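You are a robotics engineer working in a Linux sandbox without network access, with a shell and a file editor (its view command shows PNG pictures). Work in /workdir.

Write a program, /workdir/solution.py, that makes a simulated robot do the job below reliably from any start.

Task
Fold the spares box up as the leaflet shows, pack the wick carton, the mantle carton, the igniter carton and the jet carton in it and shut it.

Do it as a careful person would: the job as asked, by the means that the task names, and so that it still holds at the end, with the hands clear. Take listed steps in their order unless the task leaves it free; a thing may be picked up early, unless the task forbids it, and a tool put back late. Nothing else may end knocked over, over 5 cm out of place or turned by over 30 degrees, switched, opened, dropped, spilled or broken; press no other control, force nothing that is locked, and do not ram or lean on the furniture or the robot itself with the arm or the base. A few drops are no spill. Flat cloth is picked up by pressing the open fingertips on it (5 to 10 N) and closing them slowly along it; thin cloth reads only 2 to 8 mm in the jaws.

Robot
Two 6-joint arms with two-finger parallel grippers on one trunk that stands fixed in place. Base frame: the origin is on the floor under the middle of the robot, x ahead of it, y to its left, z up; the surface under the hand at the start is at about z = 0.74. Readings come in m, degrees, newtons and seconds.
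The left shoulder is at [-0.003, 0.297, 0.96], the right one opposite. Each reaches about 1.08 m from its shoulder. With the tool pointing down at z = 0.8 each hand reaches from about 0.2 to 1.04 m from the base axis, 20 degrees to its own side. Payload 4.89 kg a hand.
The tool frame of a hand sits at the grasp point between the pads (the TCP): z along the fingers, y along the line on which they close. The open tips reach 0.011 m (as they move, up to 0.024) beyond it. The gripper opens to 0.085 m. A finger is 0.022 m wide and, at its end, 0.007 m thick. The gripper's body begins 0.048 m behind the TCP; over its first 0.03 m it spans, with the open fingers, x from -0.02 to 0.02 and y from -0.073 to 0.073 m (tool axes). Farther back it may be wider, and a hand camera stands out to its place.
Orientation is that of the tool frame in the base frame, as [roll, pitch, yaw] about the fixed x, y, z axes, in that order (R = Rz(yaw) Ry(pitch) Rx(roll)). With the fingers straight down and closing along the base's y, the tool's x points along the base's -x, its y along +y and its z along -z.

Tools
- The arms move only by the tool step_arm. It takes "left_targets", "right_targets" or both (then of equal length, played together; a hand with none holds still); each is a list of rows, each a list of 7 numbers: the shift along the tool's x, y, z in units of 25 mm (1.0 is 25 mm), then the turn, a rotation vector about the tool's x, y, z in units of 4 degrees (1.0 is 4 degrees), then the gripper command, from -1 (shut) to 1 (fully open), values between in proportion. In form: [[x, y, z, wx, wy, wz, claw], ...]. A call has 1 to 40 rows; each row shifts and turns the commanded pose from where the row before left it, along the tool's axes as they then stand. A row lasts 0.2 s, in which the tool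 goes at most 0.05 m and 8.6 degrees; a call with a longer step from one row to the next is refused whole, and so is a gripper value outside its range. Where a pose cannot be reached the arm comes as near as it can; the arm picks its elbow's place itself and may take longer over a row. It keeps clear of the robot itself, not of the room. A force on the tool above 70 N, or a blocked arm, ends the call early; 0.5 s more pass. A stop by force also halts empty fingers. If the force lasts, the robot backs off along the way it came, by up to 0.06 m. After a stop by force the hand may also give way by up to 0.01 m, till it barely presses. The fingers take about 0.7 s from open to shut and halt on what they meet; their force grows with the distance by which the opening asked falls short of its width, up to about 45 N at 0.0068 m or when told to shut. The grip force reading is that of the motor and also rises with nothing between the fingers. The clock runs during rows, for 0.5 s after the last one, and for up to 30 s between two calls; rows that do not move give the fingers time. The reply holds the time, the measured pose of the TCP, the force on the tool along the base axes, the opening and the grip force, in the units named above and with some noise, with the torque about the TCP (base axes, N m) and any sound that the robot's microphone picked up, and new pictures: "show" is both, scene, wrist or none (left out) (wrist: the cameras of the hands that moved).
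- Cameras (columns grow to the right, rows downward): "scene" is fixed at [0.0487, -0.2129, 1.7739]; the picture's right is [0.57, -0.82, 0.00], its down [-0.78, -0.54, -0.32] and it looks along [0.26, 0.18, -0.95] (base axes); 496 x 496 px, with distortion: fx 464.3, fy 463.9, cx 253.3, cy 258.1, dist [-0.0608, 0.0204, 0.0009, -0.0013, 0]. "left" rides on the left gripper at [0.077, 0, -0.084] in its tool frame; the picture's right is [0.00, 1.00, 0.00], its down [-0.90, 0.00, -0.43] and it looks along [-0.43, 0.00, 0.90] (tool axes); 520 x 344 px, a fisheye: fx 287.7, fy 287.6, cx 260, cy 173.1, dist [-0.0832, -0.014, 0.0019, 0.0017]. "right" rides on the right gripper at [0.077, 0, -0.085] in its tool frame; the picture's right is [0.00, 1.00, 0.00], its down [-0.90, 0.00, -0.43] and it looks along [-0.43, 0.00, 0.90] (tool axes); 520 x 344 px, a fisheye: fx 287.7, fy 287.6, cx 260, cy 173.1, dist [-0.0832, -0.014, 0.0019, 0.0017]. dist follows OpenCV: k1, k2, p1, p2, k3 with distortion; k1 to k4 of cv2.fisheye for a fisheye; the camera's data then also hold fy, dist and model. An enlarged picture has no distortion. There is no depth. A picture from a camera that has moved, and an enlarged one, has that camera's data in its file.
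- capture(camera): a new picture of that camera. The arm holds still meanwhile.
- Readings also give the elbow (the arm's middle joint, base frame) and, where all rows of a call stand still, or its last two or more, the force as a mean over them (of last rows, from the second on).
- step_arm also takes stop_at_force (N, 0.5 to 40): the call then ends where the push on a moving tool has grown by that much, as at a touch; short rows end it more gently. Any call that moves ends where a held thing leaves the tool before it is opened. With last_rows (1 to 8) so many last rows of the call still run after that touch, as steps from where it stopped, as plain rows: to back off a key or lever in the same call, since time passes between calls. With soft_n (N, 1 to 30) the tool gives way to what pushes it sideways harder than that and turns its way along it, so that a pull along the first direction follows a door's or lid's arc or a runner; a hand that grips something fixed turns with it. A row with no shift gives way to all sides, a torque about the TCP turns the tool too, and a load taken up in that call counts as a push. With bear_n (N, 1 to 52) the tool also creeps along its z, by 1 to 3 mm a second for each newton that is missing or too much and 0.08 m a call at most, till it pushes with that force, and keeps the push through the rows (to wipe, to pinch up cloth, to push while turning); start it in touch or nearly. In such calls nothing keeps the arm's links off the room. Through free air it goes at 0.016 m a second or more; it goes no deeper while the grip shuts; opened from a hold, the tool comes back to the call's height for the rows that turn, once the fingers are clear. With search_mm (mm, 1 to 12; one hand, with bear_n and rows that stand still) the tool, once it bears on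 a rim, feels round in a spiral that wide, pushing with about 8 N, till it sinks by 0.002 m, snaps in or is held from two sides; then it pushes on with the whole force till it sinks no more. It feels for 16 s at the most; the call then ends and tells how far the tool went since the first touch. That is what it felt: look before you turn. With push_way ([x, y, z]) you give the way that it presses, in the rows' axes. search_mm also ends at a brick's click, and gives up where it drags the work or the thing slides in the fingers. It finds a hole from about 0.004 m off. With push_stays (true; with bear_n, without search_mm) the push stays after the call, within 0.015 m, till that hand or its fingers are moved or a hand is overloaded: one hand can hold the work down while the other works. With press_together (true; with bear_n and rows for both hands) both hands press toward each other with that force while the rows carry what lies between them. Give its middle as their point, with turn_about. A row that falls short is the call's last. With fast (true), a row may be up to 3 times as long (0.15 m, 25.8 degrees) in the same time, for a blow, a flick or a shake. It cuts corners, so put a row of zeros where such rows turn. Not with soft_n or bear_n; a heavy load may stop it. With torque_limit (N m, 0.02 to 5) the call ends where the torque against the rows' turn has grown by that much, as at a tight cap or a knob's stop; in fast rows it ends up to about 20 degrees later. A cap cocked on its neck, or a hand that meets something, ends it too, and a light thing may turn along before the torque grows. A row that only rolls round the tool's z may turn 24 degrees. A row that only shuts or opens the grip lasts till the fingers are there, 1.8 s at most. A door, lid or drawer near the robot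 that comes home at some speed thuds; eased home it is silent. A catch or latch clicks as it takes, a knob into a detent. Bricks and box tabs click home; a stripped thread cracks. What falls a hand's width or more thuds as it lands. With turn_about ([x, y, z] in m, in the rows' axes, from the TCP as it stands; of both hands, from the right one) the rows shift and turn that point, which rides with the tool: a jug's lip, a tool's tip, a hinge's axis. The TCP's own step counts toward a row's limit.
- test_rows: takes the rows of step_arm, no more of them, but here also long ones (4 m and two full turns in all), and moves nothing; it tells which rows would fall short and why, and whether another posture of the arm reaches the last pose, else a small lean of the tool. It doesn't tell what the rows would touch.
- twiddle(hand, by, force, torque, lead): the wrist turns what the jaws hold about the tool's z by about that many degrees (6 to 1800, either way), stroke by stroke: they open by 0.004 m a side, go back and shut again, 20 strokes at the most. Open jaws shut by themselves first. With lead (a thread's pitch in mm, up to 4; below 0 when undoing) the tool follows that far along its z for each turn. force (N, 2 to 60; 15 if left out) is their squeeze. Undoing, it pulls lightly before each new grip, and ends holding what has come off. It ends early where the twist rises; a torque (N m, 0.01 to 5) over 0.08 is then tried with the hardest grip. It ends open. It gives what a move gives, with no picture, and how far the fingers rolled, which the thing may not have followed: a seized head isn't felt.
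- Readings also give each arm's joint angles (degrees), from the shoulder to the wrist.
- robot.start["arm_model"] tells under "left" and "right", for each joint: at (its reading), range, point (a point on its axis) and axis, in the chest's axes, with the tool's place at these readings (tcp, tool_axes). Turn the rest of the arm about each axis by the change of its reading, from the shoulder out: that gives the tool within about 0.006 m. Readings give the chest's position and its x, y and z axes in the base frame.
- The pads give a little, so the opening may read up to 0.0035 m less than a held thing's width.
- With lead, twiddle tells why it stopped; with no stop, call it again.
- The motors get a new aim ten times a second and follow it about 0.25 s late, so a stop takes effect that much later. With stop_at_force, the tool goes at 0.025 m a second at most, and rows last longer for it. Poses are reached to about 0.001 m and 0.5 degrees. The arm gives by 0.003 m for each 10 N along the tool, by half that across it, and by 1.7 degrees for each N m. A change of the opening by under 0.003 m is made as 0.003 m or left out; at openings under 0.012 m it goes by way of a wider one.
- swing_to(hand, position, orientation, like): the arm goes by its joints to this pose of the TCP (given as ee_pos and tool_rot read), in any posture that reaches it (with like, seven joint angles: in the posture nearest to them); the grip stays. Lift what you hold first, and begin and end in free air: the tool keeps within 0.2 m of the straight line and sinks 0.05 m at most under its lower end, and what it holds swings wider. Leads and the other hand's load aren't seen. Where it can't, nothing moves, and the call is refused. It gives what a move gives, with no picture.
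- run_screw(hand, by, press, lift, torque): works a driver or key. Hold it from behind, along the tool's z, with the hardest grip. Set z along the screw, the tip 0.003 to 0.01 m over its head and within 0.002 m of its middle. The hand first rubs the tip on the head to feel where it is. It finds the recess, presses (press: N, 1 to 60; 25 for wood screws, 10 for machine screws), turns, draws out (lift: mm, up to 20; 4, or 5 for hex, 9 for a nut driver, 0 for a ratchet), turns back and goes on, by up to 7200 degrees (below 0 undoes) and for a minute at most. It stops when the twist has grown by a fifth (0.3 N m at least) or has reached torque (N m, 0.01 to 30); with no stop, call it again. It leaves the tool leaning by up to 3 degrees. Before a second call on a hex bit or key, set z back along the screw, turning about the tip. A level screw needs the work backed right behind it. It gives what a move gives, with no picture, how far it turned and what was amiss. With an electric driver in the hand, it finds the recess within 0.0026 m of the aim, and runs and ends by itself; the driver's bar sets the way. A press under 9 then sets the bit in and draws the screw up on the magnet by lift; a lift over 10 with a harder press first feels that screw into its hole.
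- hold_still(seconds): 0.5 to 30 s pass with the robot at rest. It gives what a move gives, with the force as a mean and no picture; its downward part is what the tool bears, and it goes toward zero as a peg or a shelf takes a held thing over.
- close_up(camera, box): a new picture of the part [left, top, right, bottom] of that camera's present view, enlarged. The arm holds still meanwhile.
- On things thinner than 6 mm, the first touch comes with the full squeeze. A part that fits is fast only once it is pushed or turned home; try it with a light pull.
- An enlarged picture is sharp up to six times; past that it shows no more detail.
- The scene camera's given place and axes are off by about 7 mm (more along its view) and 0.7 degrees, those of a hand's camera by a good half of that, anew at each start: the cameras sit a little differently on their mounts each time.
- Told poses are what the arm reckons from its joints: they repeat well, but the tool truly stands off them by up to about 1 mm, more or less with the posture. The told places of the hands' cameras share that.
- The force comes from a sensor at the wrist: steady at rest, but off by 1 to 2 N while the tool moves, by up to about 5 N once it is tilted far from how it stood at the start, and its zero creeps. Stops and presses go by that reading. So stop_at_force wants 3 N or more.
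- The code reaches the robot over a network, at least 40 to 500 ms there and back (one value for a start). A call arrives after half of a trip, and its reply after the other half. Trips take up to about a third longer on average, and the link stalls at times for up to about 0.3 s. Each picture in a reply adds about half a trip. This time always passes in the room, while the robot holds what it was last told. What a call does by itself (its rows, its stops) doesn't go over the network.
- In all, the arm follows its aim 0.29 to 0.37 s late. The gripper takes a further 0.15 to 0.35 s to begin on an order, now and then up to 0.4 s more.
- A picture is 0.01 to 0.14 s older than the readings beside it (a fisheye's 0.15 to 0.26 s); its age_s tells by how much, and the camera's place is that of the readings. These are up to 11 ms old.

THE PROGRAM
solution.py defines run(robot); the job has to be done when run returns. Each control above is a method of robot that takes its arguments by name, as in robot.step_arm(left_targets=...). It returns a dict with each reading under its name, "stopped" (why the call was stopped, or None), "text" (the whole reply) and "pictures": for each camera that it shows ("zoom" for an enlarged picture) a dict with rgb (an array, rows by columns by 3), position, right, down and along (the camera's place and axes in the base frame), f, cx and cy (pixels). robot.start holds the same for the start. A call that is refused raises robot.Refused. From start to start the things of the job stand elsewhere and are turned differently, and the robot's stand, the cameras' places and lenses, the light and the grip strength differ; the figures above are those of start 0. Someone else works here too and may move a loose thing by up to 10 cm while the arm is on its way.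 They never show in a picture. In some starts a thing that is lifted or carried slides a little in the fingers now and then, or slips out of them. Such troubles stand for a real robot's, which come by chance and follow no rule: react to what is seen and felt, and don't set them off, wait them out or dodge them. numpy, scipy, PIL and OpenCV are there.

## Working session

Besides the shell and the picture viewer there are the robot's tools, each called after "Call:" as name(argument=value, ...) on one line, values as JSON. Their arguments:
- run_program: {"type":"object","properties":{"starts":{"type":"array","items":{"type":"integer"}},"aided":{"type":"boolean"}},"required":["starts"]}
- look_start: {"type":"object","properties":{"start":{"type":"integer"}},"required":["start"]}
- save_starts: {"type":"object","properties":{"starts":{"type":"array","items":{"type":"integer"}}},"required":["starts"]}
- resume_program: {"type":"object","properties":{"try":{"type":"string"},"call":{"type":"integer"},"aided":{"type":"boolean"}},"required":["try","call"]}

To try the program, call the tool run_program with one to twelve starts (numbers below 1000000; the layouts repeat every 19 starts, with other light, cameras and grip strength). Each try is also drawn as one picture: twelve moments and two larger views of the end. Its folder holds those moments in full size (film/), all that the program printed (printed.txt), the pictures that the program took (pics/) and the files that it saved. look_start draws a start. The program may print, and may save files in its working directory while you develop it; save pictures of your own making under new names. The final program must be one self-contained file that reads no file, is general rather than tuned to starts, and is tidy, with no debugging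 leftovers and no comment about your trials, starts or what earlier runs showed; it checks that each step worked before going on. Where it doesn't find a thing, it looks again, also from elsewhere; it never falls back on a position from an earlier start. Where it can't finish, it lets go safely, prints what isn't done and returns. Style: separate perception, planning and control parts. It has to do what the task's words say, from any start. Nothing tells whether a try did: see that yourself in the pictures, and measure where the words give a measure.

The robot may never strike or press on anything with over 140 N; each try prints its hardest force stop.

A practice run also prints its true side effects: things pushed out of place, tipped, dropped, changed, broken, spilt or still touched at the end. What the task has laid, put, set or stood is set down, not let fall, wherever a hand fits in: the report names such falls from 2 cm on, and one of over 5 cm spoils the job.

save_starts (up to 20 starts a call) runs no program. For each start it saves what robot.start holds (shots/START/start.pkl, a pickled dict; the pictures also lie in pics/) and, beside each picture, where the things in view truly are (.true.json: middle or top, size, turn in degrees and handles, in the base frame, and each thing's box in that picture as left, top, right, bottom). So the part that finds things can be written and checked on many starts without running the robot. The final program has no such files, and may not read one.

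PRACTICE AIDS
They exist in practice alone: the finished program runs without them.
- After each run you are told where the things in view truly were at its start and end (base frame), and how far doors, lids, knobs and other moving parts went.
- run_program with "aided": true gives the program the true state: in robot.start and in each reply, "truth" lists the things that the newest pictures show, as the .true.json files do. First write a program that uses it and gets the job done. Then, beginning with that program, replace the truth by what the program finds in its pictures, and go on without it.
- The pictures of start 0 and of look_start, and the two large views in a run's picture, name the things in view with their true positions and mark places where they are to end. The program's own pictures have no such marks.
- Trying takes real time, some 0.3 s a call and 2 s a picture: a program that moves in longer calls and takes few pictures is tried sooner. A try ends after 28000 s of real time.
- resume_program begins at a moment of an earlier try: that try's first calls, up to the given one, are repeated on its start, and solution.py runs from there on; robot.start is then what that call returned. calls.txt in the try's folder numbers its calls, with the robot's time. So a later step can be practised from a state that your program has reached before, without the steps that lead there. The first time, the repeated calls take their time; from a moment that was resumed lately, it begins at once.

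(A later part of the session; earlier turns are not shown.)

```bash
cd /workdir; cat src/e_job.py
```

```text
from d_control import *  # DEV
from b_perception import *  # DEV


# ======================================================================================
# The job, 1: getting about, looking and making room
# ======================================================================================

OVERVIEWS = (("right", .45, -.15, 180), ("right", .45, .1, 200), ("left", .45, .22, 180), ("left", .55, .1, 140),
             ("left", .38, .3, 220), ("right", .55, -.15, 220), ("right", .4, -.05, 150))
CALIBRATION_VIEWS = ((180, .3, 5), (115, .34, 25), (265, .34, 25), (200, .3, 38), (90, .33, 5), (250, .33, 5),
                     (135, .3, 8), (160, .38, 28), (215, .4, 15))


class Worker:
    """Keeps the scene up to date and gets the hands and the box to where a step needs them."""

    def __init__(self, robot):
        self.hands = Hands(robot)
        self.scene = Scene()
        self.mounts = {hand: np.zeros(6) for hand in HANDS}     # how far each camera is off its told place and axes
        self.spots = {}     # for a hand that holds the card down: its pose in the box's frame
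        self.unsure = []    # the panels that were worked on since the last look

    @property
    def box(self):
        return self.scene.box

    def expect(self, angles=None, **changes):
        """Notes what a move should have done to the box, till the next look."""
        self.scene.box = replace(self.box.bent(angles or {}), **changes)

    def go(self, hand, poses, **options):
        """Moves a hand through poses given in the box's frame."""
        return self.hands.move(**{hand: [self.box.place.pose(pose) for pose in poses]}, **options)

    def go_both(self, left, right, **options):
        place = self.box.place
        self.hands.move(left=[place.pose(pose) for pose in left], right=[place.pose(pose) for pose in right], **options)

    def travel(self, hand, goal):
        """Moves a hand through free air; the other hand makes way if it has to and may."""
        hands, other = self.hands, OTHER[hand]
        if other not in hands.holds and goal is not PARKED[hand]:
            self.park(other)
        hands.move(step=.045, **{hand: free_path(self.scene, hand, hands.aims[hand], goal, hands.pose(other))})
        hands.settle(hand)

    def reach(self, hand, pose):
        """Travels to a pose given in the box's frame."""
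        self.travel(hand, self.box.place.pose(pose))

    def park(self, hand):
        if np.linalg.norm(self.hands.aims[hand].p - PARKED[hand].p) > .01:
            self.rise(hand)
            self.travel(hand, PARKED[hand])

    def rise(self, hand):
        """Takes a hand straight up out of the work, if it is in it."""
        here, other = self.hands.pose(hand), OTHER[hand]
        height = TABLE + .1 - here.p[2]
        self.spots.pop(hand, None)
        self.hands.holds.pop(hand, None)
        if height > .01:
            room = room_between(Arm(hand, here.shifted(height * Z)), Arm(other, self.hands.pose(other)))
            if room < ENOUGH_ROOM and self.hands.pose(other).p[2] > TABLE + .09:
                self.park(other)
            self.hands.lift_off(hand, height)

    def holding(self, hand, pose):
        return hand in self.spots and same_pose(pose, self.spots[hand])

    def hold(self, hand, pose, force):
        """Has a hand press the card down at a pose in the box's frame."""
        self.rise(hand)
        self.reach(hand, pose.shifted(.08 * Z))
        self.hands.press(hand, self.box.place.pose(pose), force)
        self.spots[hand] = pose

    def check_hold(self, hand):
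        off = self.box.place.local(self.hands.pose(hand).p) - self.spots[hand].p
        if np.linalg.norm(off[:2]) > .012 and not self.box.rocked:
            self.rise(hand)
            raise Trouble("the box is not where the hand came down")

    def view(self, hand, pose):
        self.travel(hand, pose)
        return View(hand, self.hands.picture(hand), {each: self.hands.pose(each) for each in HANDS}, self.mounts[hand])

    def views(self, hand, points, yaw, distance, tilts=(8, 25)):
        """Takes pictures of the points, from up to three places, for as long as more are asked for."""
        other = OTHER[hand]
        self.rise(hand)
        if other not in self.hands.holds:
            self.park(other)
        for pose in viewpoints(self.scene, hand, self.hands.pose(other), points, yaw, distance, tilts)[:3]:
            yield self.view(hand, pose)

    def spot_carton(self, view, name, reach=.13):
        """Notes where a carton is if the view shows it near where it was, and returns whether it does."""
        around = self.scene.cartons.get(name, self.scene.board).place
        carton = find_carton(view, name, around, reach, self.scene.floor_at)
        if carton:
            self.scene.cartons[name] = carton
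        return bool(carton)

    def look(self, hand):
        """Finds the box's place and the angles of the unsure panels, from more than one side if need be."""
        points = np.r_[self.box.spheres()[::3], self.box.spheres(self.unsure or ["bottom"])][:, :3]
        tilts, views = (30, 8) if "lid" in self.unsure else (8, 25), []
        for view in self.views(hand, self.box.place.point(points), self.box.place.yaw, .33, tilts):
            views.append(view)
            if "lid" in self.unsure:
                self.expect(SPRUNG_LID if any(self.spot_carton(views[0], name) for name in CARTONS) else SHUT_LID)
            box, clear = fit_box(views, self.box, self.unsure, held=bool(self.spots and self.unsure))
            if clear and pinned_down(views, box):
                break
        if not views or not pinned_down(views, box):
            raise Trouble("the box is not to be seen")
        self.scene.box, self.unsure = box, []
        for name in CARTONS:
            self.spot_carton(views[0], name)

    def locate(self, name):
        """Finds a carton from close above. If it is not where it was, the board and the box are searched too."""
        scene = self.scene
        board, box = scene.board.place.origin, self.box.place.origin
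        searches = [(scene.cartons.get(name, scene.board).place.origin, .24), ((board + box) / 2, .36), (board, .33), (box, .33)]
        for (point, distance), hand in itertools.product(searches, ("right", "left")):
            for view in itertools.islice(self.views(hand, point[None], 0, distance), 1):
                scene.board = find_board([view]) or scene.board
                if self.spot_carton(view, name, .13 if distance < .3 else .35):
                    seen = scene.cartons[name].place.origin
                    if distance < .3 and np.linalg.norm(seen - point) < .025:
                        return
                    if any(self.spot_carton(close, name) for close in self.views(hand, seen[None], 0, .24)):
                        return
        raise Trouble(f"the {name} carton is not to be seen")

    def survey(self):
        """Finds everything on the table, and corrects the cameras' mounts by the flat blank."""
        self.scene, views = Scene(), []
        for hand in HANDS:
            self.mounts[hand][:] = 0
            self.hands.lift_off(hand, max(1.09 - self.hands.pose(hand).p[2], .01))
        for hand, x, y, azimuth in OVERVIEWS:
            views.append(self.view(hand, viewpoint(vec(x, y, TABLE), azimuth, .48, 5)))
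            scene = find_scene(views) if len(views) >= 3 else None
            if scene:
                break
        else:
            raise Trouble("the box, the leaflet or the board is not to be seen")
        self.scene, close = scene, []
        for hand, along in (("left", .08), ("right", .02)):
            poses = [viewpoint(self.box.place.point(along * Y), *option) for option in CALIBRATION_VIEWS]
            free = [pose for pose in poses if air_room(scene, hand, pose, PARKED[OTHER[hand]]) > ENOUGH_ROOM]
            close += [self.view(hand, pose) for pose in sorted(free[:4], key=lambda pose: to_coordinates(hand, pose)[5])]
        box = calibrate(close, self.box)
        if not box:
            raise Trouble("the views of the blank do not agree")
        self.scene = replace(find_scene(views) or scene, box=box)
        for name in CARTONS:
            any(self.spot_carton(view, name, .25) for view in views)

    def raised_sides(self):
        return [side for side in SIDES if abs(self.box.angles[side] - 90) < 20]

    def room_here(self, step):
        return step_room(step, np.array([self.box.place]), self.scene.blocks())[0]

    def make_room(self, steps):
        """Slides the box, if the first of the steps needs it, to where all of them can be done."""
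        for _ in range(3):
            if self.room_here(steps[0]) > ENOUGH_ROOM or not self.raised_sides():
                break
            place, room = choose_place(self.scene, steps, self.raised_sides())
            if room < ENOUGH_ROOM and len(steps) > 1:
                place, room = choose_place(self.scene, steps[:1], self.raised_sides())
            if room < self.room_here(steps[0]) + .002:
                break
            self.slide(place)

    def slide(self, place):
        """Slides the box over the table by a raised side."""
        way, _ = best_way(list(slide_ways(self.raised_sides())), [self.box.place, place], self.scene.blocks())
        hand, (side, azimuth) = way.hand, way.path
        self.let_go()
        self.look(hand)
        self.reach(hand, side_pinch(side, azimuth, .08, .036))
        self.hands.approach(hand, self.box.place.pose(side_pinch(side, azimuth, .01, .036)))
        if not .0012 < self.hands.grip(hand, 0) < .008:
            raise Trouble("the side was not caught between the fingers")
        path = [Place(*at).pose(side_pinch(side, azimuth, .0105, 0)) for at in np.linspace(self.box.place, place, 15)]
        try:
            self.hands.move(step=.012, carrying=True, **{hand: path})
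        finally:
            nearest = np.argmin([np.linalg.norm(pose.p - self.hands.pose(hand).p) for pose in path])
            self.expect(place=Place(*np.linspace(self.box.place, place, 15)[nearest]))
        self.hands.grip(hand, .03)
        self.look(hand)

    def choose_way(self, step, later=()):
        """Gets the box to lie right for a step, and returns the way to do it."""
        ways = WAYS[step]
        if not self.box.rocked:
            self.make_room([step, *later])
        elif "right" in self.spots:
            ways = [way for way in ways if self.holding("right", way.hold)]
        way, room = best_way(ways, [self.box.place], self.scene.blocks(), self.spots.values())
        if room < -.003:
            raise Trouble(f"no room to work on the {step}")
        return way

    def prepare(self, step, force, later=()):
        """Also has the other hand hold the card down with that force, and takes a last look."""
        way = self.choose_way(step, later)
        holder = OTHER[way.hand]
        if not self.holding(holder, way.hold):
            if not self.box.rocked:
                self.park(way.hand)
            self.hold(holder, way.hold, force)
            self.look(way.hand)
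            self.check_hold(holder)
        return way

    def let_go(self):
        """Lets go safely, but for the hold that keeps a rocked box from falling back."""
        for hand in sorted(HANDS, key=lambda hand: hand in self.hands.holds):
            if not (hand in self.spots and self.box.rocked):
                self.hands.release(hand)
                self.rise(hand)


# ======================================================================================
# The job, 2: the steps. Each one checks its work, and skips what is done when it is tried again
# ======================================================================================

LEAST_ANGLES = {**dict.fromkeys(SIDES, 85), **dict.fromkeys(FRONT_EARS + BACK_EARS, 70), **dict.fromkeys(WINGS, 35),
                "front wall": 82, "back wall": 18, "flap": 93}
TRAY_STEPS = [*SIDES, *BACK_EARS, *FRONT_EARS, "front wall"]
CARRY_HEIGHT = .0495
SQUEEZE = .004


class Job(Worker):

    def unfolded(self, names):
        return [name for name in names if self.box.angles[name] < LEAST_ANGLES[name]]

    def check_fold(self, hand, name):
        self.look(hand)
        if self.unfolded([name]):
            raise Trouble(f"the {name} stands at only {self.box.angles[name]:.0f} degrees")

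    def crease(self, hand, name, lever, dwell):
        """Levers a flat panel up and bends it past the angle at which it is to stay, as card springs back."""
        self.reach(hand, lever.above())
        self.unsure = [name]
        if self.box.angles[name] < 20:
            self.expect(place=self.hands.lever_up(hand, lever, self.box.place))
        else:
            self.hands.approach(hand, self.box.place.pose(lever.beside(lever.length + .008, .002)))
        self.go(hand, [lever.bend(angle) for angle in np.linspace(80, PEAKS[name], 8)], step=.006)
        self.hands.wait(dwell)
        self.go(hand, [lever.bend(angle) for angle in np.linspace(PEAKS[name], 58, 6)] + [lever.bend(58).shifted(.06 * Z)])
        self.expect({name: .56 * PEAKS[name]})

    def fold_sides(self):
        for name in sorted(self.unfolded(SIDES), key=self.room_here, reverse=True):
            way = self.prepare(name, 40, self.unfolded(TRAY_STEPS[2:]))
            self.crease(way.hand, name, way.path, 6)
            self.expect({name.replace("side", ear): -42 for ear in ("front ear", "back ear")})
            self.check_fold(way.hand, name)

    def fold_ears(self):
        for name in self.unfolded(BACK_EARS + FRONT_EARS):
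            way = self.prepare(name, 40 if name in FRONT_EARS else 20, TRAY_STEPS[TRAY_STEPS.index(name) + 1:])
            hand, sweep = way.hand, way.path
            self.reach(hand, sweep.above())
            self.hands.approach(hand, self.box.place.pose(sweep.at(sweep.START)))
            self.unsure = [name]
            if self.go(hand, [sweep.at(angle) for angle in np.linspace(sweep.START + 10, sweep.PEAK, 20)], guard=7):
                raise Trouble(f"the {name} caught on something")
            self.hands.wait(4)
            self.go(hand, [sweep.at(angle) for angle in np.linspace(sweep.PEAK, 70, 6)] + [sweep.at(70, .08)])
            self.expect({name: 84})
            self.check_fold(hand, name)

    def fold_front(self):
        """Rolls the front wall over its ears, pinches the inner wall to it and presses the tabs into their slots."""
        way = self.prepare("front wall", 40)
        hand, roll = way.hand, way.path
        self.hands.sounds = ""
        self.roll_over(hand, roll)
        self.pinch_inner_wall(hand, roll)
        for force in (24, 34):
            self.go(hand, [roll.on_top(.055)])
            self.go(hand, [roll.on_top(.025)], guard=force)
            if self.hands.sounds.count("click") >= 2:
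                break
        if "click" in self.hands.sounds:
            self.expect(LOCKED_TRAY)
        self.check_fold(hand, "front wall")
        self.expect(LOCKED_TRAY, locked=True)

    def roll_over(self, hand, roll):
        """Ends with the fingers on both sides of the front wall, from wherever the wall stands."""
        angle, self.unsure = self.box.angles["front wall"], ["front wall"]
        if self.box.angles["wall top"] > 20:
            path, down = roll.again(), roll.inner_down()[3:]
        else:
            path, down = roll.from_behind() + roll.upright()[1:] + roll.top_over(), roll.inner_down()
        if angle < 20:
            self.reach(hand, roll.above())
            self.expect(place=self.hands.lever_up(hand, roll, self.box.place, until=50))
            self.go(hand, roll.upright() + roll.top_over(), step=.004)
        else:
            self.reach(hand, path[0])
            self.hands.approach(hand, self.box.place.pose(path[1]))
            self.go(hand, path[2:], step=.004)
        self.expect(SPRUNG_WALL)
        self.go(hand, down[:1])
        if self.go(hand, down[1:], step=.004, guard=25):
            raise Trouble("a finger landed on the front wall")

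    def pinch_inner_wall(self, hand, roll):
        """The hand rises as it shuts, so that the tabs do not scrape on the bottom; then it drags them down."""
        self.go(hand, [roll.straddle(.009, .024, .0115)], step=.002, rest=5)
        for height, middle in ((.011, .0092), (.013, .0072), (.015, .0052), (.017, .0047)):
            self.go(hand, [roll.straddle(height, 0, middle)], step=.002, rest=1)
            if self.hands.pose(hand).gap < .012:
                break
        self.go(hand, [roll.straddle(.0045, 0, .005)], step=.002)
        if not .006 < self.hands.pose(hand).gap < .012:
            raise Trouble("the inner wall did not go home")
        self.hands.grip(hand, .03)
        self.hands.lift_off(hand, .06)
        self.hands.grip(hand, 0)

    def fold_back_wall(self):
        """With the lid held flat, the tray is swung up about the back wall's crease. It stays rocked up."""
        if not self.unfolded(["back wall"]):
            return
        if not self.box.rocked:
            self.let_go()
            self.choose_way("back wall")
            self.hold("left", Rock.lid_press, 25)
            self.look("right")
            self.check_hold("left")
            self.expect(rocked=True)
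        start, self.unsure = self.box.angles["back wall"], ["back wall"]
        self.reach("right", Rock.swing(start, -.012).shifted(.08 * Z))
        self.hands.approach("right", self.box.place.pose(Rock.swing(start, -.012)))
        self.go("right", [Rock.swing(start)], step=.004)
        self.go("right", [Rock.swing(angle) for angle in np.linspace(start + 2, Rock.PEAK, 30)], step=.008)
        self.hands.wait(6)
        self.go("right", [Rock.swing(angle) for angle in range(85, 25, -5)] + [Rock.swing(30, -.04)], step=.008)
        self.expect({"back wall": 31})
        self.check_fold("right", "back wall")

    def fold_lid_panels(self):
        for name in self.unfolded([*WINGS, "flap"]):
            way = self.prepare("back wall", 38)
            self.crease("left", name, way.path[name], 6 if name == "flap" else 1)
            self.check_fold("left", name)

    def lower_tray(self):
        """One hand lets the lid rise while the other brings the tray down on the table."""
        if not (self.box and self.box.rocked):
            return
        hands, angle = self.hands, self.box.angles["back wall"]
        if not self.holding("left", Rock.on_lid(0)):
            self.rise("left")
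            self.reach("left", Rock.on_lid(0, .08))
            self.go("left", [Rock.on_lid(0, -.001)], step=.015)
            hands.holds["left"], self.spots["left"] = hands.aims["left"], Rock.on_lid(0)
        self.spots.pop("right", None)
        hands.lift_off("right", TABLE + .175 - hands.pose("right").p[2])
        self.reach("right", Rock.on_bottom(angle + 50))
        self.go("right", [Rock.on_bottom(angle + 20), Rock.on_bottom(angle - 3)], step=.01)
        self.expect(rocked=False)
        self.unsure = ["back wall"]
        self.go_both([Rock.on_lid(a) for a in np.linspace(0, angle, 15)],
                     [Rock.on_bottom(a) for a in np.linspace(angle - 3, 0, 15)])
        self.go("left", [Rock.on_lid(a) for a in np.linspace(angle, angle + 20, 6)])
        hands.lift_off("left", .08)
        self.rise("left")
        self.look("right")

    def pack(self, name):
        scene, hands = self.scene, self.hands
        self.make_room(["lid"])
        self.locate(name)
        if scene.stowed(scene.cartons[name]):
            return
        hand, pick, put, span, spot = plan_transfer(scene, name)
        planned = scene.cartons[name].place
        self.spot_carton(self.view(hand, pick.shifted(.07 * Z)), name)
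        if np.linalg.norm(planned.local(scene.cartons[name].place.origin)) > .005:
            raise Trouble(f"the {name} carton has moved")
        hands.approach(hand, pick)
        if abs(hands.grip(hand, span - SQUEEZE) - span) > .0025:
            hands.grip(hand, pick.gap)
            raise Trouble(f"the {name} carton was not caught between the fingers")
        height = put.p[2] + CARRY_HEIGHT - CARD
        try:
            if not hands.carry(hand, put, height):
                hands.carry(hand, pick, height)
        finally:
            scene.cartons[name] = replace(spot, place=spot.place._replace(x=hands.pose(hand).p[0], y=hands.pose(hand).p[1]))
        hands.grip(hand, put.gap)
        self.look(hand)
        self.locate(name)
        if not scene.stowed(scene.cartons[name]):
            raise Trouble(f"the {name} carton does not lie right in the tray")

    def shut(self):
        if self.box.angles["back wall"] + self.box.angles["lid"] < 145:
            self.carry_lid_over()
            self.tuck_wings()
        else:
            self.reach("left", Shut.behind(152, .168).shifted(.02 * Z))
        self.go("left", [Shut.behind(angle, .168) for angle in range(152, 190, 4)], guard=12)
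        self.hands.wait(3)
        self.expect(SHUT_LID)
        self.unsure = ["lid"]
        self.hands.lift_off("left", .08)
        self.look("right")
        if self.box.lid_gap() > .009:
            raise Trouble("the lid did not stay shut")

    def carry_lid_over(self):
        """The right hand holds the tray by its front wall while the left brings the lid over."""
        hands = self.hands
        self.choose_way("lid")
        self.look("right")
        self.reach("right", Shut.pinch(z=.1))
        hands.approach("right", self.box.place.pose(Shut.pinch()))
        if not .006 < hands.grip("right", 0) < .013:
            raise Trouble("the front wall was not caught between the fingers")
        hands.holds["right"] = hands.aims["right"]
        carry, self.unsure = Shut.carry(min(self.box.angles["back wall"], 70) - 7), ["lid"]
        self.reach("left", carry[0].shifted(vec(0, .04, .1)))
        self.go("left", [carry[0].shifted(.04 * Y), carry[0].shifted(.02 * Y)])
        self.go("left", carry, step=.01)
        self.go("left", [Shut.behind(Shut.RIDGE, .1827), Shut.far_wing(Shut.RIDGE, Shut.WIDE)], step=.004)
        hands.holds = {"left": hands.aims["left"]}
        self.expect({"back wall": 90, "lid": Shut.RIDGE - 90})
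        hands.grip("right", .02)
        self.go("right", Shut.let_go())

    def tuck_wings(self):
        """Both hands squeeze the wings in and bring the lid down till they are inside the tray."""
        self.reach("right", Shut.near_wing(Shut.RIDGE, .14).shifted(.04 * Z))
        self.go("right", [Shut.near_wing(Shut.RIDGE, Shut.WIDE)], step=.01)
        for angle, x, step in ((Shut.RIDGE, Shut.TIGHT, .002), (Shut.ENTERED, Shut.TIGHT, .004), (Shut.ENTERED, Shut.WIDE, .004)):
            self.go_both([Shut.far_wing(angle, x)], [Shut.near_wing(angle, x)], step=step)
        self.hands.holds = {}
        self.expect({"lid": Shut.ENTERED - 90, **dict.fromkeys(WINGS, 90)})
        self.go("right", [Shut.near_wing(Shut.ENTERED, .15).shifted(.05 * Z)])
        self.park("right")

    def steps(self):
        """The steps in the leaflet's order, each with its name."""
        return [("find the things", self.survey), ("fold the sides up", self.fold_sides), ("fold the ears in", self.fold_ears),
                ("roll the front wall over", self.fold_front), ("fold the back wall", self.fold_back_wall),
                ("fold the wings and the flap", self.fold_lid_panels), ("lower the tray", self.lower_tray),
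                *((f"pack the {name} carton", partial(self.pack, name)) for name in CARTONS), ("shut the lid", self.shut)]

    def attempt(self, name, step, tries=5):
        """Does a step; after a trouble it lets go, looks again and tries anew. Returns whether the step is done."""
        for again in range(tries):
            try:
                if again:
                    self.let_go()
                if again and step != self.survey:
                    self.look("left" if "right" in self.spots else "right")
                step()
                return True
            except Trouble as trouble:
                print(f"Trouble with '{name}': {trouble}")
        return False

    def withdraw(self):
        """Leaves both hands clear of everything."""
        for action in (self.let_go, self.lower_tray, self.let_go, partial(self.park, "right"), partial(self.park, "left")):
            try:
                action()
            except Trouble as trouble:
                print(f"Trouble while withdrawing: {trouble}")


def run(robot):
    job = Job(robot)
    steps = job.steps()
    while steps and job.attempt(*steps[0]):
        steps.pop(0)
    job.withdraw()
    print("Not done: " + ", ".join(name for name, _ in steps) if steps else "The box is folded, packed and shut.")
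```

```bash
cd /workdir; cat src/a_geometry.py
```

```text
"""Folds the spares box as its leaflet shows, packs the four cartons in it and shuts it.

The file has five parts: geometry, perception, planning, control and the job itself.
Lengths are in metres, angles in degrees and forces in newtons.
"""
import heapq
import itertools
import re
from dataclasses import dataclass, field, replace
from functools import partial
from typing import NamedTuple

import cv2
import numpy as np
from scipy.spatial.transform import Rotation


class Trouble(Exception):
    """A step did not go as planned."""


# ======================================================================================
# Geometry: frames, the hands, the arms and the box
# ======================================================================================

TABLE = 0.74
HANDS = ("left", "right")
OTHER = {"left": "right", "right": "left"}
X, Y, Z = np.eye(3)
FULL_GAP = 0.085
PAD_HALF_WIDTH = 0.011
PAD_HALF_DEPTH = 0.0057


def vec(*values):
    return np.array(values, float)


def sin(angle):
    return np.sin(np.radians(angle))


def cos(angle):
    return np.cos(np.radians(angle))


def heading(angle):
    return vec(cos(angle), sin(angle), 0)


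def turn(axis, angle):
    return Rotation.from_rotvec(np.radians(angle) * axis / np.linalg.norm(axis)).as_matrix()


def wrap(angle, period=360):
    return (angle + period / 2) % period - period / 2


def grid(*axes):
    return np.stack(np.meshgrid(*axes, indexing="ij"), -1).reshape(-1, len(axes))


def rectangle(size, inset, height, count=8):
    """Points along the four sides of a level rectangle, that far inside it."""
    shares, half = np.linspace(-.8, .8, count), np.array(size) / 2
    return np.concatenate([grid(shares * half[0], (inset - half[1], half[1] - inset), [height]),
                           grid((inset - half[0], half[0] - inset), shares * half[1], [height])])


def aim(azimuth, lean_way=0, lean=0):
    """Fingers down with the camera toward `azimuth`, the wrist leaning toward `lean_way`."""
    return turn(heading(lean_way + 90), lean) @ turn(Z, azimuth) @ np.diag([1., -1., -1.])


def tip_length(gap):
    """How far the fingertips reach beyond the TCP at this opening."""
    return np.interp(gap, [0, .015, .03, .045, .06, .085], [.0228, .0229, .0222, .0205, .0175, .0102])


class Pose(NamedTuple):
    """A hand's TCP, its axes and its opening."""
    p: np.ndarray
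    R: np.ndarray
    gap: float

    def shifted(self, by):
        return self._replace(p=self.p + by)

    def opened(self, gap):
        return self._replace(gap=gap)


def tip_at(point, R, gap=0., x=0., y=0.):
    """The pose that puts the point (x, y) of the fingertips' end plane at `point`."""
    return Pose(point - R @ vec(x, y, tip_length(gap)), R, gap)


def same_pose(a, b):
    return np.allclose(a.p, b.p) and np.allclose(a.R, b.R)


def stack(poses):
    return Pose(*(np.array(part) for part in zip(*poses)))


class Place(NamedTuple):
    """Where a thing lies on the table."""
    x: float
    y: float
    yaw: float

    @property
    def origin(self):
        return vec(self.x, self.y, TABLE)

    @property
    def axes(self):
        return turn(Z, self.yaw)

    def point(self, local):
        return local @ self.axes.T + self.origin

    def local(self, point):
        return (point - self.origin) @ self.axes

    def pose(self, local):
        return Pose(self.point(local.p), self.axes @ local.R, local.gap)

    def shifted(self, local):
        return Place(*self.point(local)[:2], self.yaw)

    def place(self, local):
        return Place(*self.point(vec(local.x, local.y, 0))[:2], self.yaw + local.yaw)


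def at_places(places, points):
    """Points given in a thing's own frame, for each of many places (rows of x, y, yaw)."""
    R = Rotation.from_euler("z", places[:, 2:], degrees=True).as_matrix()
    return points @ np.swapaxes(R, 1, 2) + np.c_[places[:, :2], np.full(len(places), TABLE)][:, None]


def beads(start, end, radius, count):
    """Spheres (x, y, z, radius) strung along a segment; the ends may be batches of points."""
    start, end = np.broadcast_arrays(start, end)
    t = np.linspace(0, 1, count)[:, None]
    centres = start[..., None, :] * (1 - t) + end[..., None, :] * t
    return np.concatenate([centres, np.full(centres.shape[:-1] + (1,), radius)], -1)


def hand_spheres(gap):
    """Spheres around a hand, in its tool frame."""
    half, tip, spread = gap / 2, tip_length(gap), gap / FULL_GAP
    parts = []
    for s in (1, -1):
        parts += [beads(vec(0, s * (half + .006), tip - .011), vec(0, s * (half + .006), tip - .04), .012, 3),
                  beads(vec(0, s * (half + .024), tip - .053),
                        vec(0, s * (.057 + .012 * spread), -.068 - .024 * spread), .013, 4),
                  beads(vec(0, s * (.6 * half + .01), -.05), vec(0, s * .024, -.085), .022, 2)]
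    parts += [beads(vec(0, 0, -.11), vec(0, 0, -.23), .042, 4),
              beads(vec(-.044, 0, -.1), vec(-.044, 0, -.115), .022, 2),
              beads(vec(.081, -.01, -.103), vec(.081, .01, -.103), .024, 2)]
    return np.concatenate(parts)


class Arm:
    """The posture and bulk of one arm for a batch of poses."""

    def __init__(self, hand, pose):
        side = 1 if hand == "left" else -1
        base = vec(.06, side * .42, .96)
        tool_z = pose.R[..., 2]
        wrist3 = pose.p - .242 * tool_z
        out = wrist3 - base
        radius = np.hypot(out[..., 0], out[..., 1])
        plane = np.arctan2(out[..., 1], out[..., 0]) + side * np.arcsin(.134 / np.maximum(radius, .135))
        ahead = np.stack([np.cos(plane), np.sin(plane), 0 * plane], -1)
        across = np.cross(Z, ahead)
        axis5 = np.cross(tool_z, across)
        sine5 = np.linalg.norm(axis5, axis=-1)
        axis5 = axis5 / np.maximum(sine5, 1e-9)[..., None]
        inward = -side * across
        wrist2 = wrist3 - .1 * axis5
        wrist1 = wrist2 - .127 * inward
        far, high = np.sum((wrist1 - base) * ahead, -1), wrist1[..., 2] - base[2]
        span = np.hypot(far, high)
        bend = np.arccos(np.clip((span ** 2 - .425 ** 2 - .392 ** 2) / (2 * .425 * .392), -1, 1))
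        rise = np.arctan2(high, far) + np.arctan2(.392 * np.sin(bend), .425 + .392 * np.cos(bend))
        elbow = base + .425 * (np.cos(rise)[..., None] * ahead + np.sin(rise)[..., None] * Z)
        self.plane = np.degrees(plane)
        self.roll = np.degrees(np.arctan2(-np.sum(pose.R[..., 1] * axis5, -1), -np.sum(pose.R[..., 0] * axis5, -1)))
        self.joint_room = np.minimum.reduce([span - .125, .80 - span, far - .1, (sine5 - .35) * .2,
                                             (172 - np.abs(self.roll)) * .002])
        column = base + 0 * inward
        self.root = np.concatenate([beads(column - .14 * Z, column + .02 * Z, .062, 4),
                                    beads(column + .04 * inward, column + .158 * inward, .06, 3),
                                    beads(column + .138 * inward, elbow + .138 * inward, .052, 11)[..., 1:, :]], -2)
        self.forearm = np.concatenate([beads(elbow + .15 * inward, elbow + .15 * inward, .1, 1),
                                       beads(elbow + .08 * inward, elbow + .027 * inward, .056, 2),
                                       beads(elbow + .007 * inward, wrist1, .04, 11)], -2)
        self.wrist = np.concatenate([beads(wrist1 - .02 * inward, wrist2, .042, 4),
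                                     beads(wrist2 - .01 * axis5, wrist3 + .01 * axis5, .042, 4)], -2)
        gaps, which = np.unique(np.round(pose.gap, 3), return_inverse=True)
        local = np.array([hand_spheres(gap) for gap in gaps])[which.reshape(np.shape(pose.gap))]
        centres = local[..., :3] @ np.swapaxes(pose.R, -1, -2) + pose.p[..., None, :]
        self.hand = np.concatenate([centres, np.broadcast_to(local[..., 3:], centres.shape[:-1] + (1,))], -1)
        self.links = np.concatenate([self.root, self.forearm, self.wrist], -2)
        self.spheres = np.concatenate([self.links, self.hand], -2)


def gap_between(a, b):
    """The least distance between two sets of spheres, batch by batch."""
    squares = (np.sum(a[..., :3] ** 2, -1)[..., :, None] + np.sum(b[..., :3] ** 2, -1)[..., None, :]
               - 2 * a[..., :3] @ np.swapaxes(b[..., :3], -1, -2))
    return (np.sqrt(np.maximum(squares, 0)) - a[..., :, None, 3] - b[..., None, :, 3]).min((-1, -2))


CARD = 0.003


class Panel(NamedTuple):
    """A panel of the flat blank. The blank's frame: origin under the bottom's middle, y toward the lid."""
    parent: str
    hinge: np.ndarray       # the middle of its crease
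    way: float              # the heading from the crease to the free edge
    length: float           # from the crease to the free edge
    outline: np.ndarray


def blank_panels():
    def panel(parent, hinge, way, length, outline, mirror=1):
        scale = vec(mirror, 1) / 1000
        return Panel(parent, vec(*(hinge * scale), CARD / 2), way, length / 1000, np.array(outline) * scale)

    def both_halves(half):
        return half + [(-x, y) for x, y in reversed(half)]

    panels = {
        "bottom": panel("", (0, 0), 0, 0, both_halves([(91.5, -96.7), (91.5, 96.5)])),
        "front wall": panel("bottom", (0, -96.7), 270, 40.6, both_halves([(93, -137.3), (93, -96.7)])),
        "wall top": panel("front wall", (0, -137.3), 270, 6.8, both_halves([(88.5, -144.1), (88.5, -137.3)])),
        "inner wall": panel("wall top", (0, -144.1), 270, 39.4, both_halves(
            [(34, -183.5), (34, -187), (68, -187), (68, -183.5), (86.5, -183.5), (88.5, -144.1)])),
        "back wall": panel("bottom", (0, 96.5), 90, 40.6, both_halves([(92, 96.5), (92, 137.1)])),
        "lid": panel("back wall", (0, 137.1), 90, 182.7, both_halves([(88, 137.1), (88, 319.8)])),
        "flap": panel("lid", (0, 319.8), 90, 32.5, both_halves([(82.3, 319.8), (71.2, 352.6)])),
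    }
    for name, s in (("left", -1), ("right", 1)):
        side, way = f"{name} side", 90 - 90 * s
        panels[side] = panel("bottom", (91.5, 0), way, 41, [(91.5, -93.2), (132.5, -93.2), (132.5, 93.2), (91.5, 93.2)], s)
        panels[f"{name} front ear"] = panel(side, (113, -93.2), 270, 53.8, [
            (95, -147), (121, -147), (130.6, -128), (130.6, -93.2), (95, -93.2)], s)
        panels[f"{name} back ear"] = panel(side, (113, 93.2), 90, 47.8, [
            (95, 93.2), (130.6, 93.2), (130.6, 120), (121, 141), (95, 141)], s)
        panels[f"{name} wing"] = panel("lid", (86.5, 228), way, 33.5, [
            (88, 143), (95, 145), (103, 151), (112, 164), (120, 180), (120, 301), (88, 313)], s)
    return panels


PANELS = blank_panels()
SIDES = ("left side", "right side")
FRONT_EARS = ("left front ear", "right front ear")
BACK_EARS = ("left back ear", "right back ear")
WINGS = ("left wing", "right wing")
LOCKED_TRAY = {**dict.fromkeys(SIDES + FRONT_EARS, 90), "front wall": 89, "wall top": 93, "inner wall": 86}
SPRUNG_WALL = {"front wall": 51, "wall top": 55, "inner wall": 62}
SHUT_LID = {"back wall": 90, "lid": 90, **dict.fromkeys(WINGS, 90)}
SPRUNG_LID = {"back wall": 38, "lid": 15, **dict.fromkeys(WINGS, 58)}
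BACK_HINGE = PANELS["back wall"].hinge
WALL_HEIGHT = 0.0436

CARTON_HEIGHT = 0.017
CARTONS = {"wick": (.100, .026), "mantle": (.056, .044), "igniter": (.058, .032), "jet": (.044, .036)}
BOARD_SIZE = (.14, .30)
BOARD_HEIGHT = 0.011
LEAFLET_WIDTH, LEAFLET_DEPTH, LEAFLET_HEIGHT, LEAFLET_LEAN = .42, .194, .265, 26


def crease_turn(panel, angle):
    return turn(heading(panel.way - 90), angle)


@dataclass
class Box:
    """The blank's place and how far each crease is bent.

    `rocked`: it lies on its lid, with the tray raised. `locked`: the front wall's tabs hold the tray in shape.
    """
    place: Place
    angles: dict = field(default_factory=lambda: dict.fromkeys(PANELS, 0.))
    rocked: bool = False
    locked: bool = False

    def bent(self, angles):
        return replace(self, angles={**self.angles, **angles})

    def frames(self):
        """For each panel the turn and shift that take it from the flat blank to where it is in the box's frame."""
        R = turn(X, -self.angles["back wall"] * self.rocked)
        frames = {"bottom": (R, BACK_HINGE - R @ BACK_HINGE)}
        for name, panel in PANELS.items():
            if panel.parent:
                R0, t0 = frames[panel.parent]
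                R = crease_turn(panel, self.angles[name])
                frames[name] = R0 @ R, R0 @ (panel.hinge - R @ panel.hinge) + t0
        return frames

    def lid_gap(self):
        """How far the lid's front edge stands above the tray's walls."""
        R, t = self.frames()["lid"]
        return (R @ PANELS["flap"].hinge + t)[2] - WALL_HEIGHT

    def spheres(self, names=PANELS):
        """Small spheres along the outlines and across the panels, in the box's frame."""
        parts, frames = [], self.frames()
        for name in names:
            R, t = frames[name]
            corners = np.c_[PANELS[name].outline, np.full(len(PANELS[name].outline), CARD / 2)] @ R.T + t
            ends = np.roll(corners, 1, 0)
            if name in ("bottom", "lid"):
                corners, ends = np.r_[corners, corners[:2]], np.r_[ends, corners[2:]]
            parts += [beads(a, b, CARD / 2, int(np.linalg.norm(b - a) / .025) + 2)[1:] for a, b in zip(corners, ends)]
        return np.concatenate(parts)


@dataclass
class Block:
    """Something on the table to keep clear of: a cuboid whose -y face may lean back."""
    place: Place
    size: tuple
    height: float
    lean: float = 0.

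    def gap_to(self, spheres):
        x, y, z = np.moveaxis(self.place.local(spheres[..., :3]), -1, 0)
        half_x, half_y = self.size[0] / 2, self.size[1] / 2
        front = z * sin(self.lean) - (y + half_y) * cos(self.lean)
        beyond = np.stack([np.abs(x) - half_x, np.maximum(front, y - half_y), z - self.height])
        return (np.linalg.norm(np.maximum(beyond, 0), axis=0) + np.minimum(beyond.max(0), 0) - spheres[..., 3]).min(-1)


@dataclass
class Scene:
    """What is known of the table."""
    box: Box = None
    leaflet: Block = None
    board: Block = None
    cartons: dict = field(default_factory=dict)
    table_edge: float = None    # the x of the table's near edge

    def in_tray(self, point):
        return np.abs(self.box.place.local(point)[:2]).max() < .09

    def blocks(self):
        """What stands around the box."""
        cartons = [carton for carton in self.cartons.values() if not self.in_tray(carton.place.origin)]
        return [block for block in (self.leaflet, self.board, *cartons) if block]

    def walls(self):
        """The walls of the folded tray."""
        return [Block(self.box.place.place(Place(x, y, 0)), size, WALL_HEIGHT) for x, y, size in (
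            (-.0915, 0, (CARD, .19)), (.0915, 0, (CARD, .19)), (0, -.0933, (.19, .01)),
            (-.07, .0932, (.048, CARD)), (.07, .0932, (.048, CARD)))]

    def floor_at(self, point):
        """The height above the table of what a carton at this point would stand on."""
        if np.all(np.abs(self.board.place.local(point)[:2]) < np.array(BOARD_SIZE) / 2):
            return BOARD_HEIGHT
        return CARD if self.in_tray(point) else 0.

    def stowed(self, carton):
        """Whether a carton lies in the tray, clear of where the lid's wings and flap go."""
        corners = carton.place.point(grid((-.5, .5), (-.5, .5), [0]) * vec(*carton.size, 0))
        x, y, _ = self.box.place.local(corners).T
        return np.abs(x).max() < .077 and y.min() > -.073 and y.max() < .092
```

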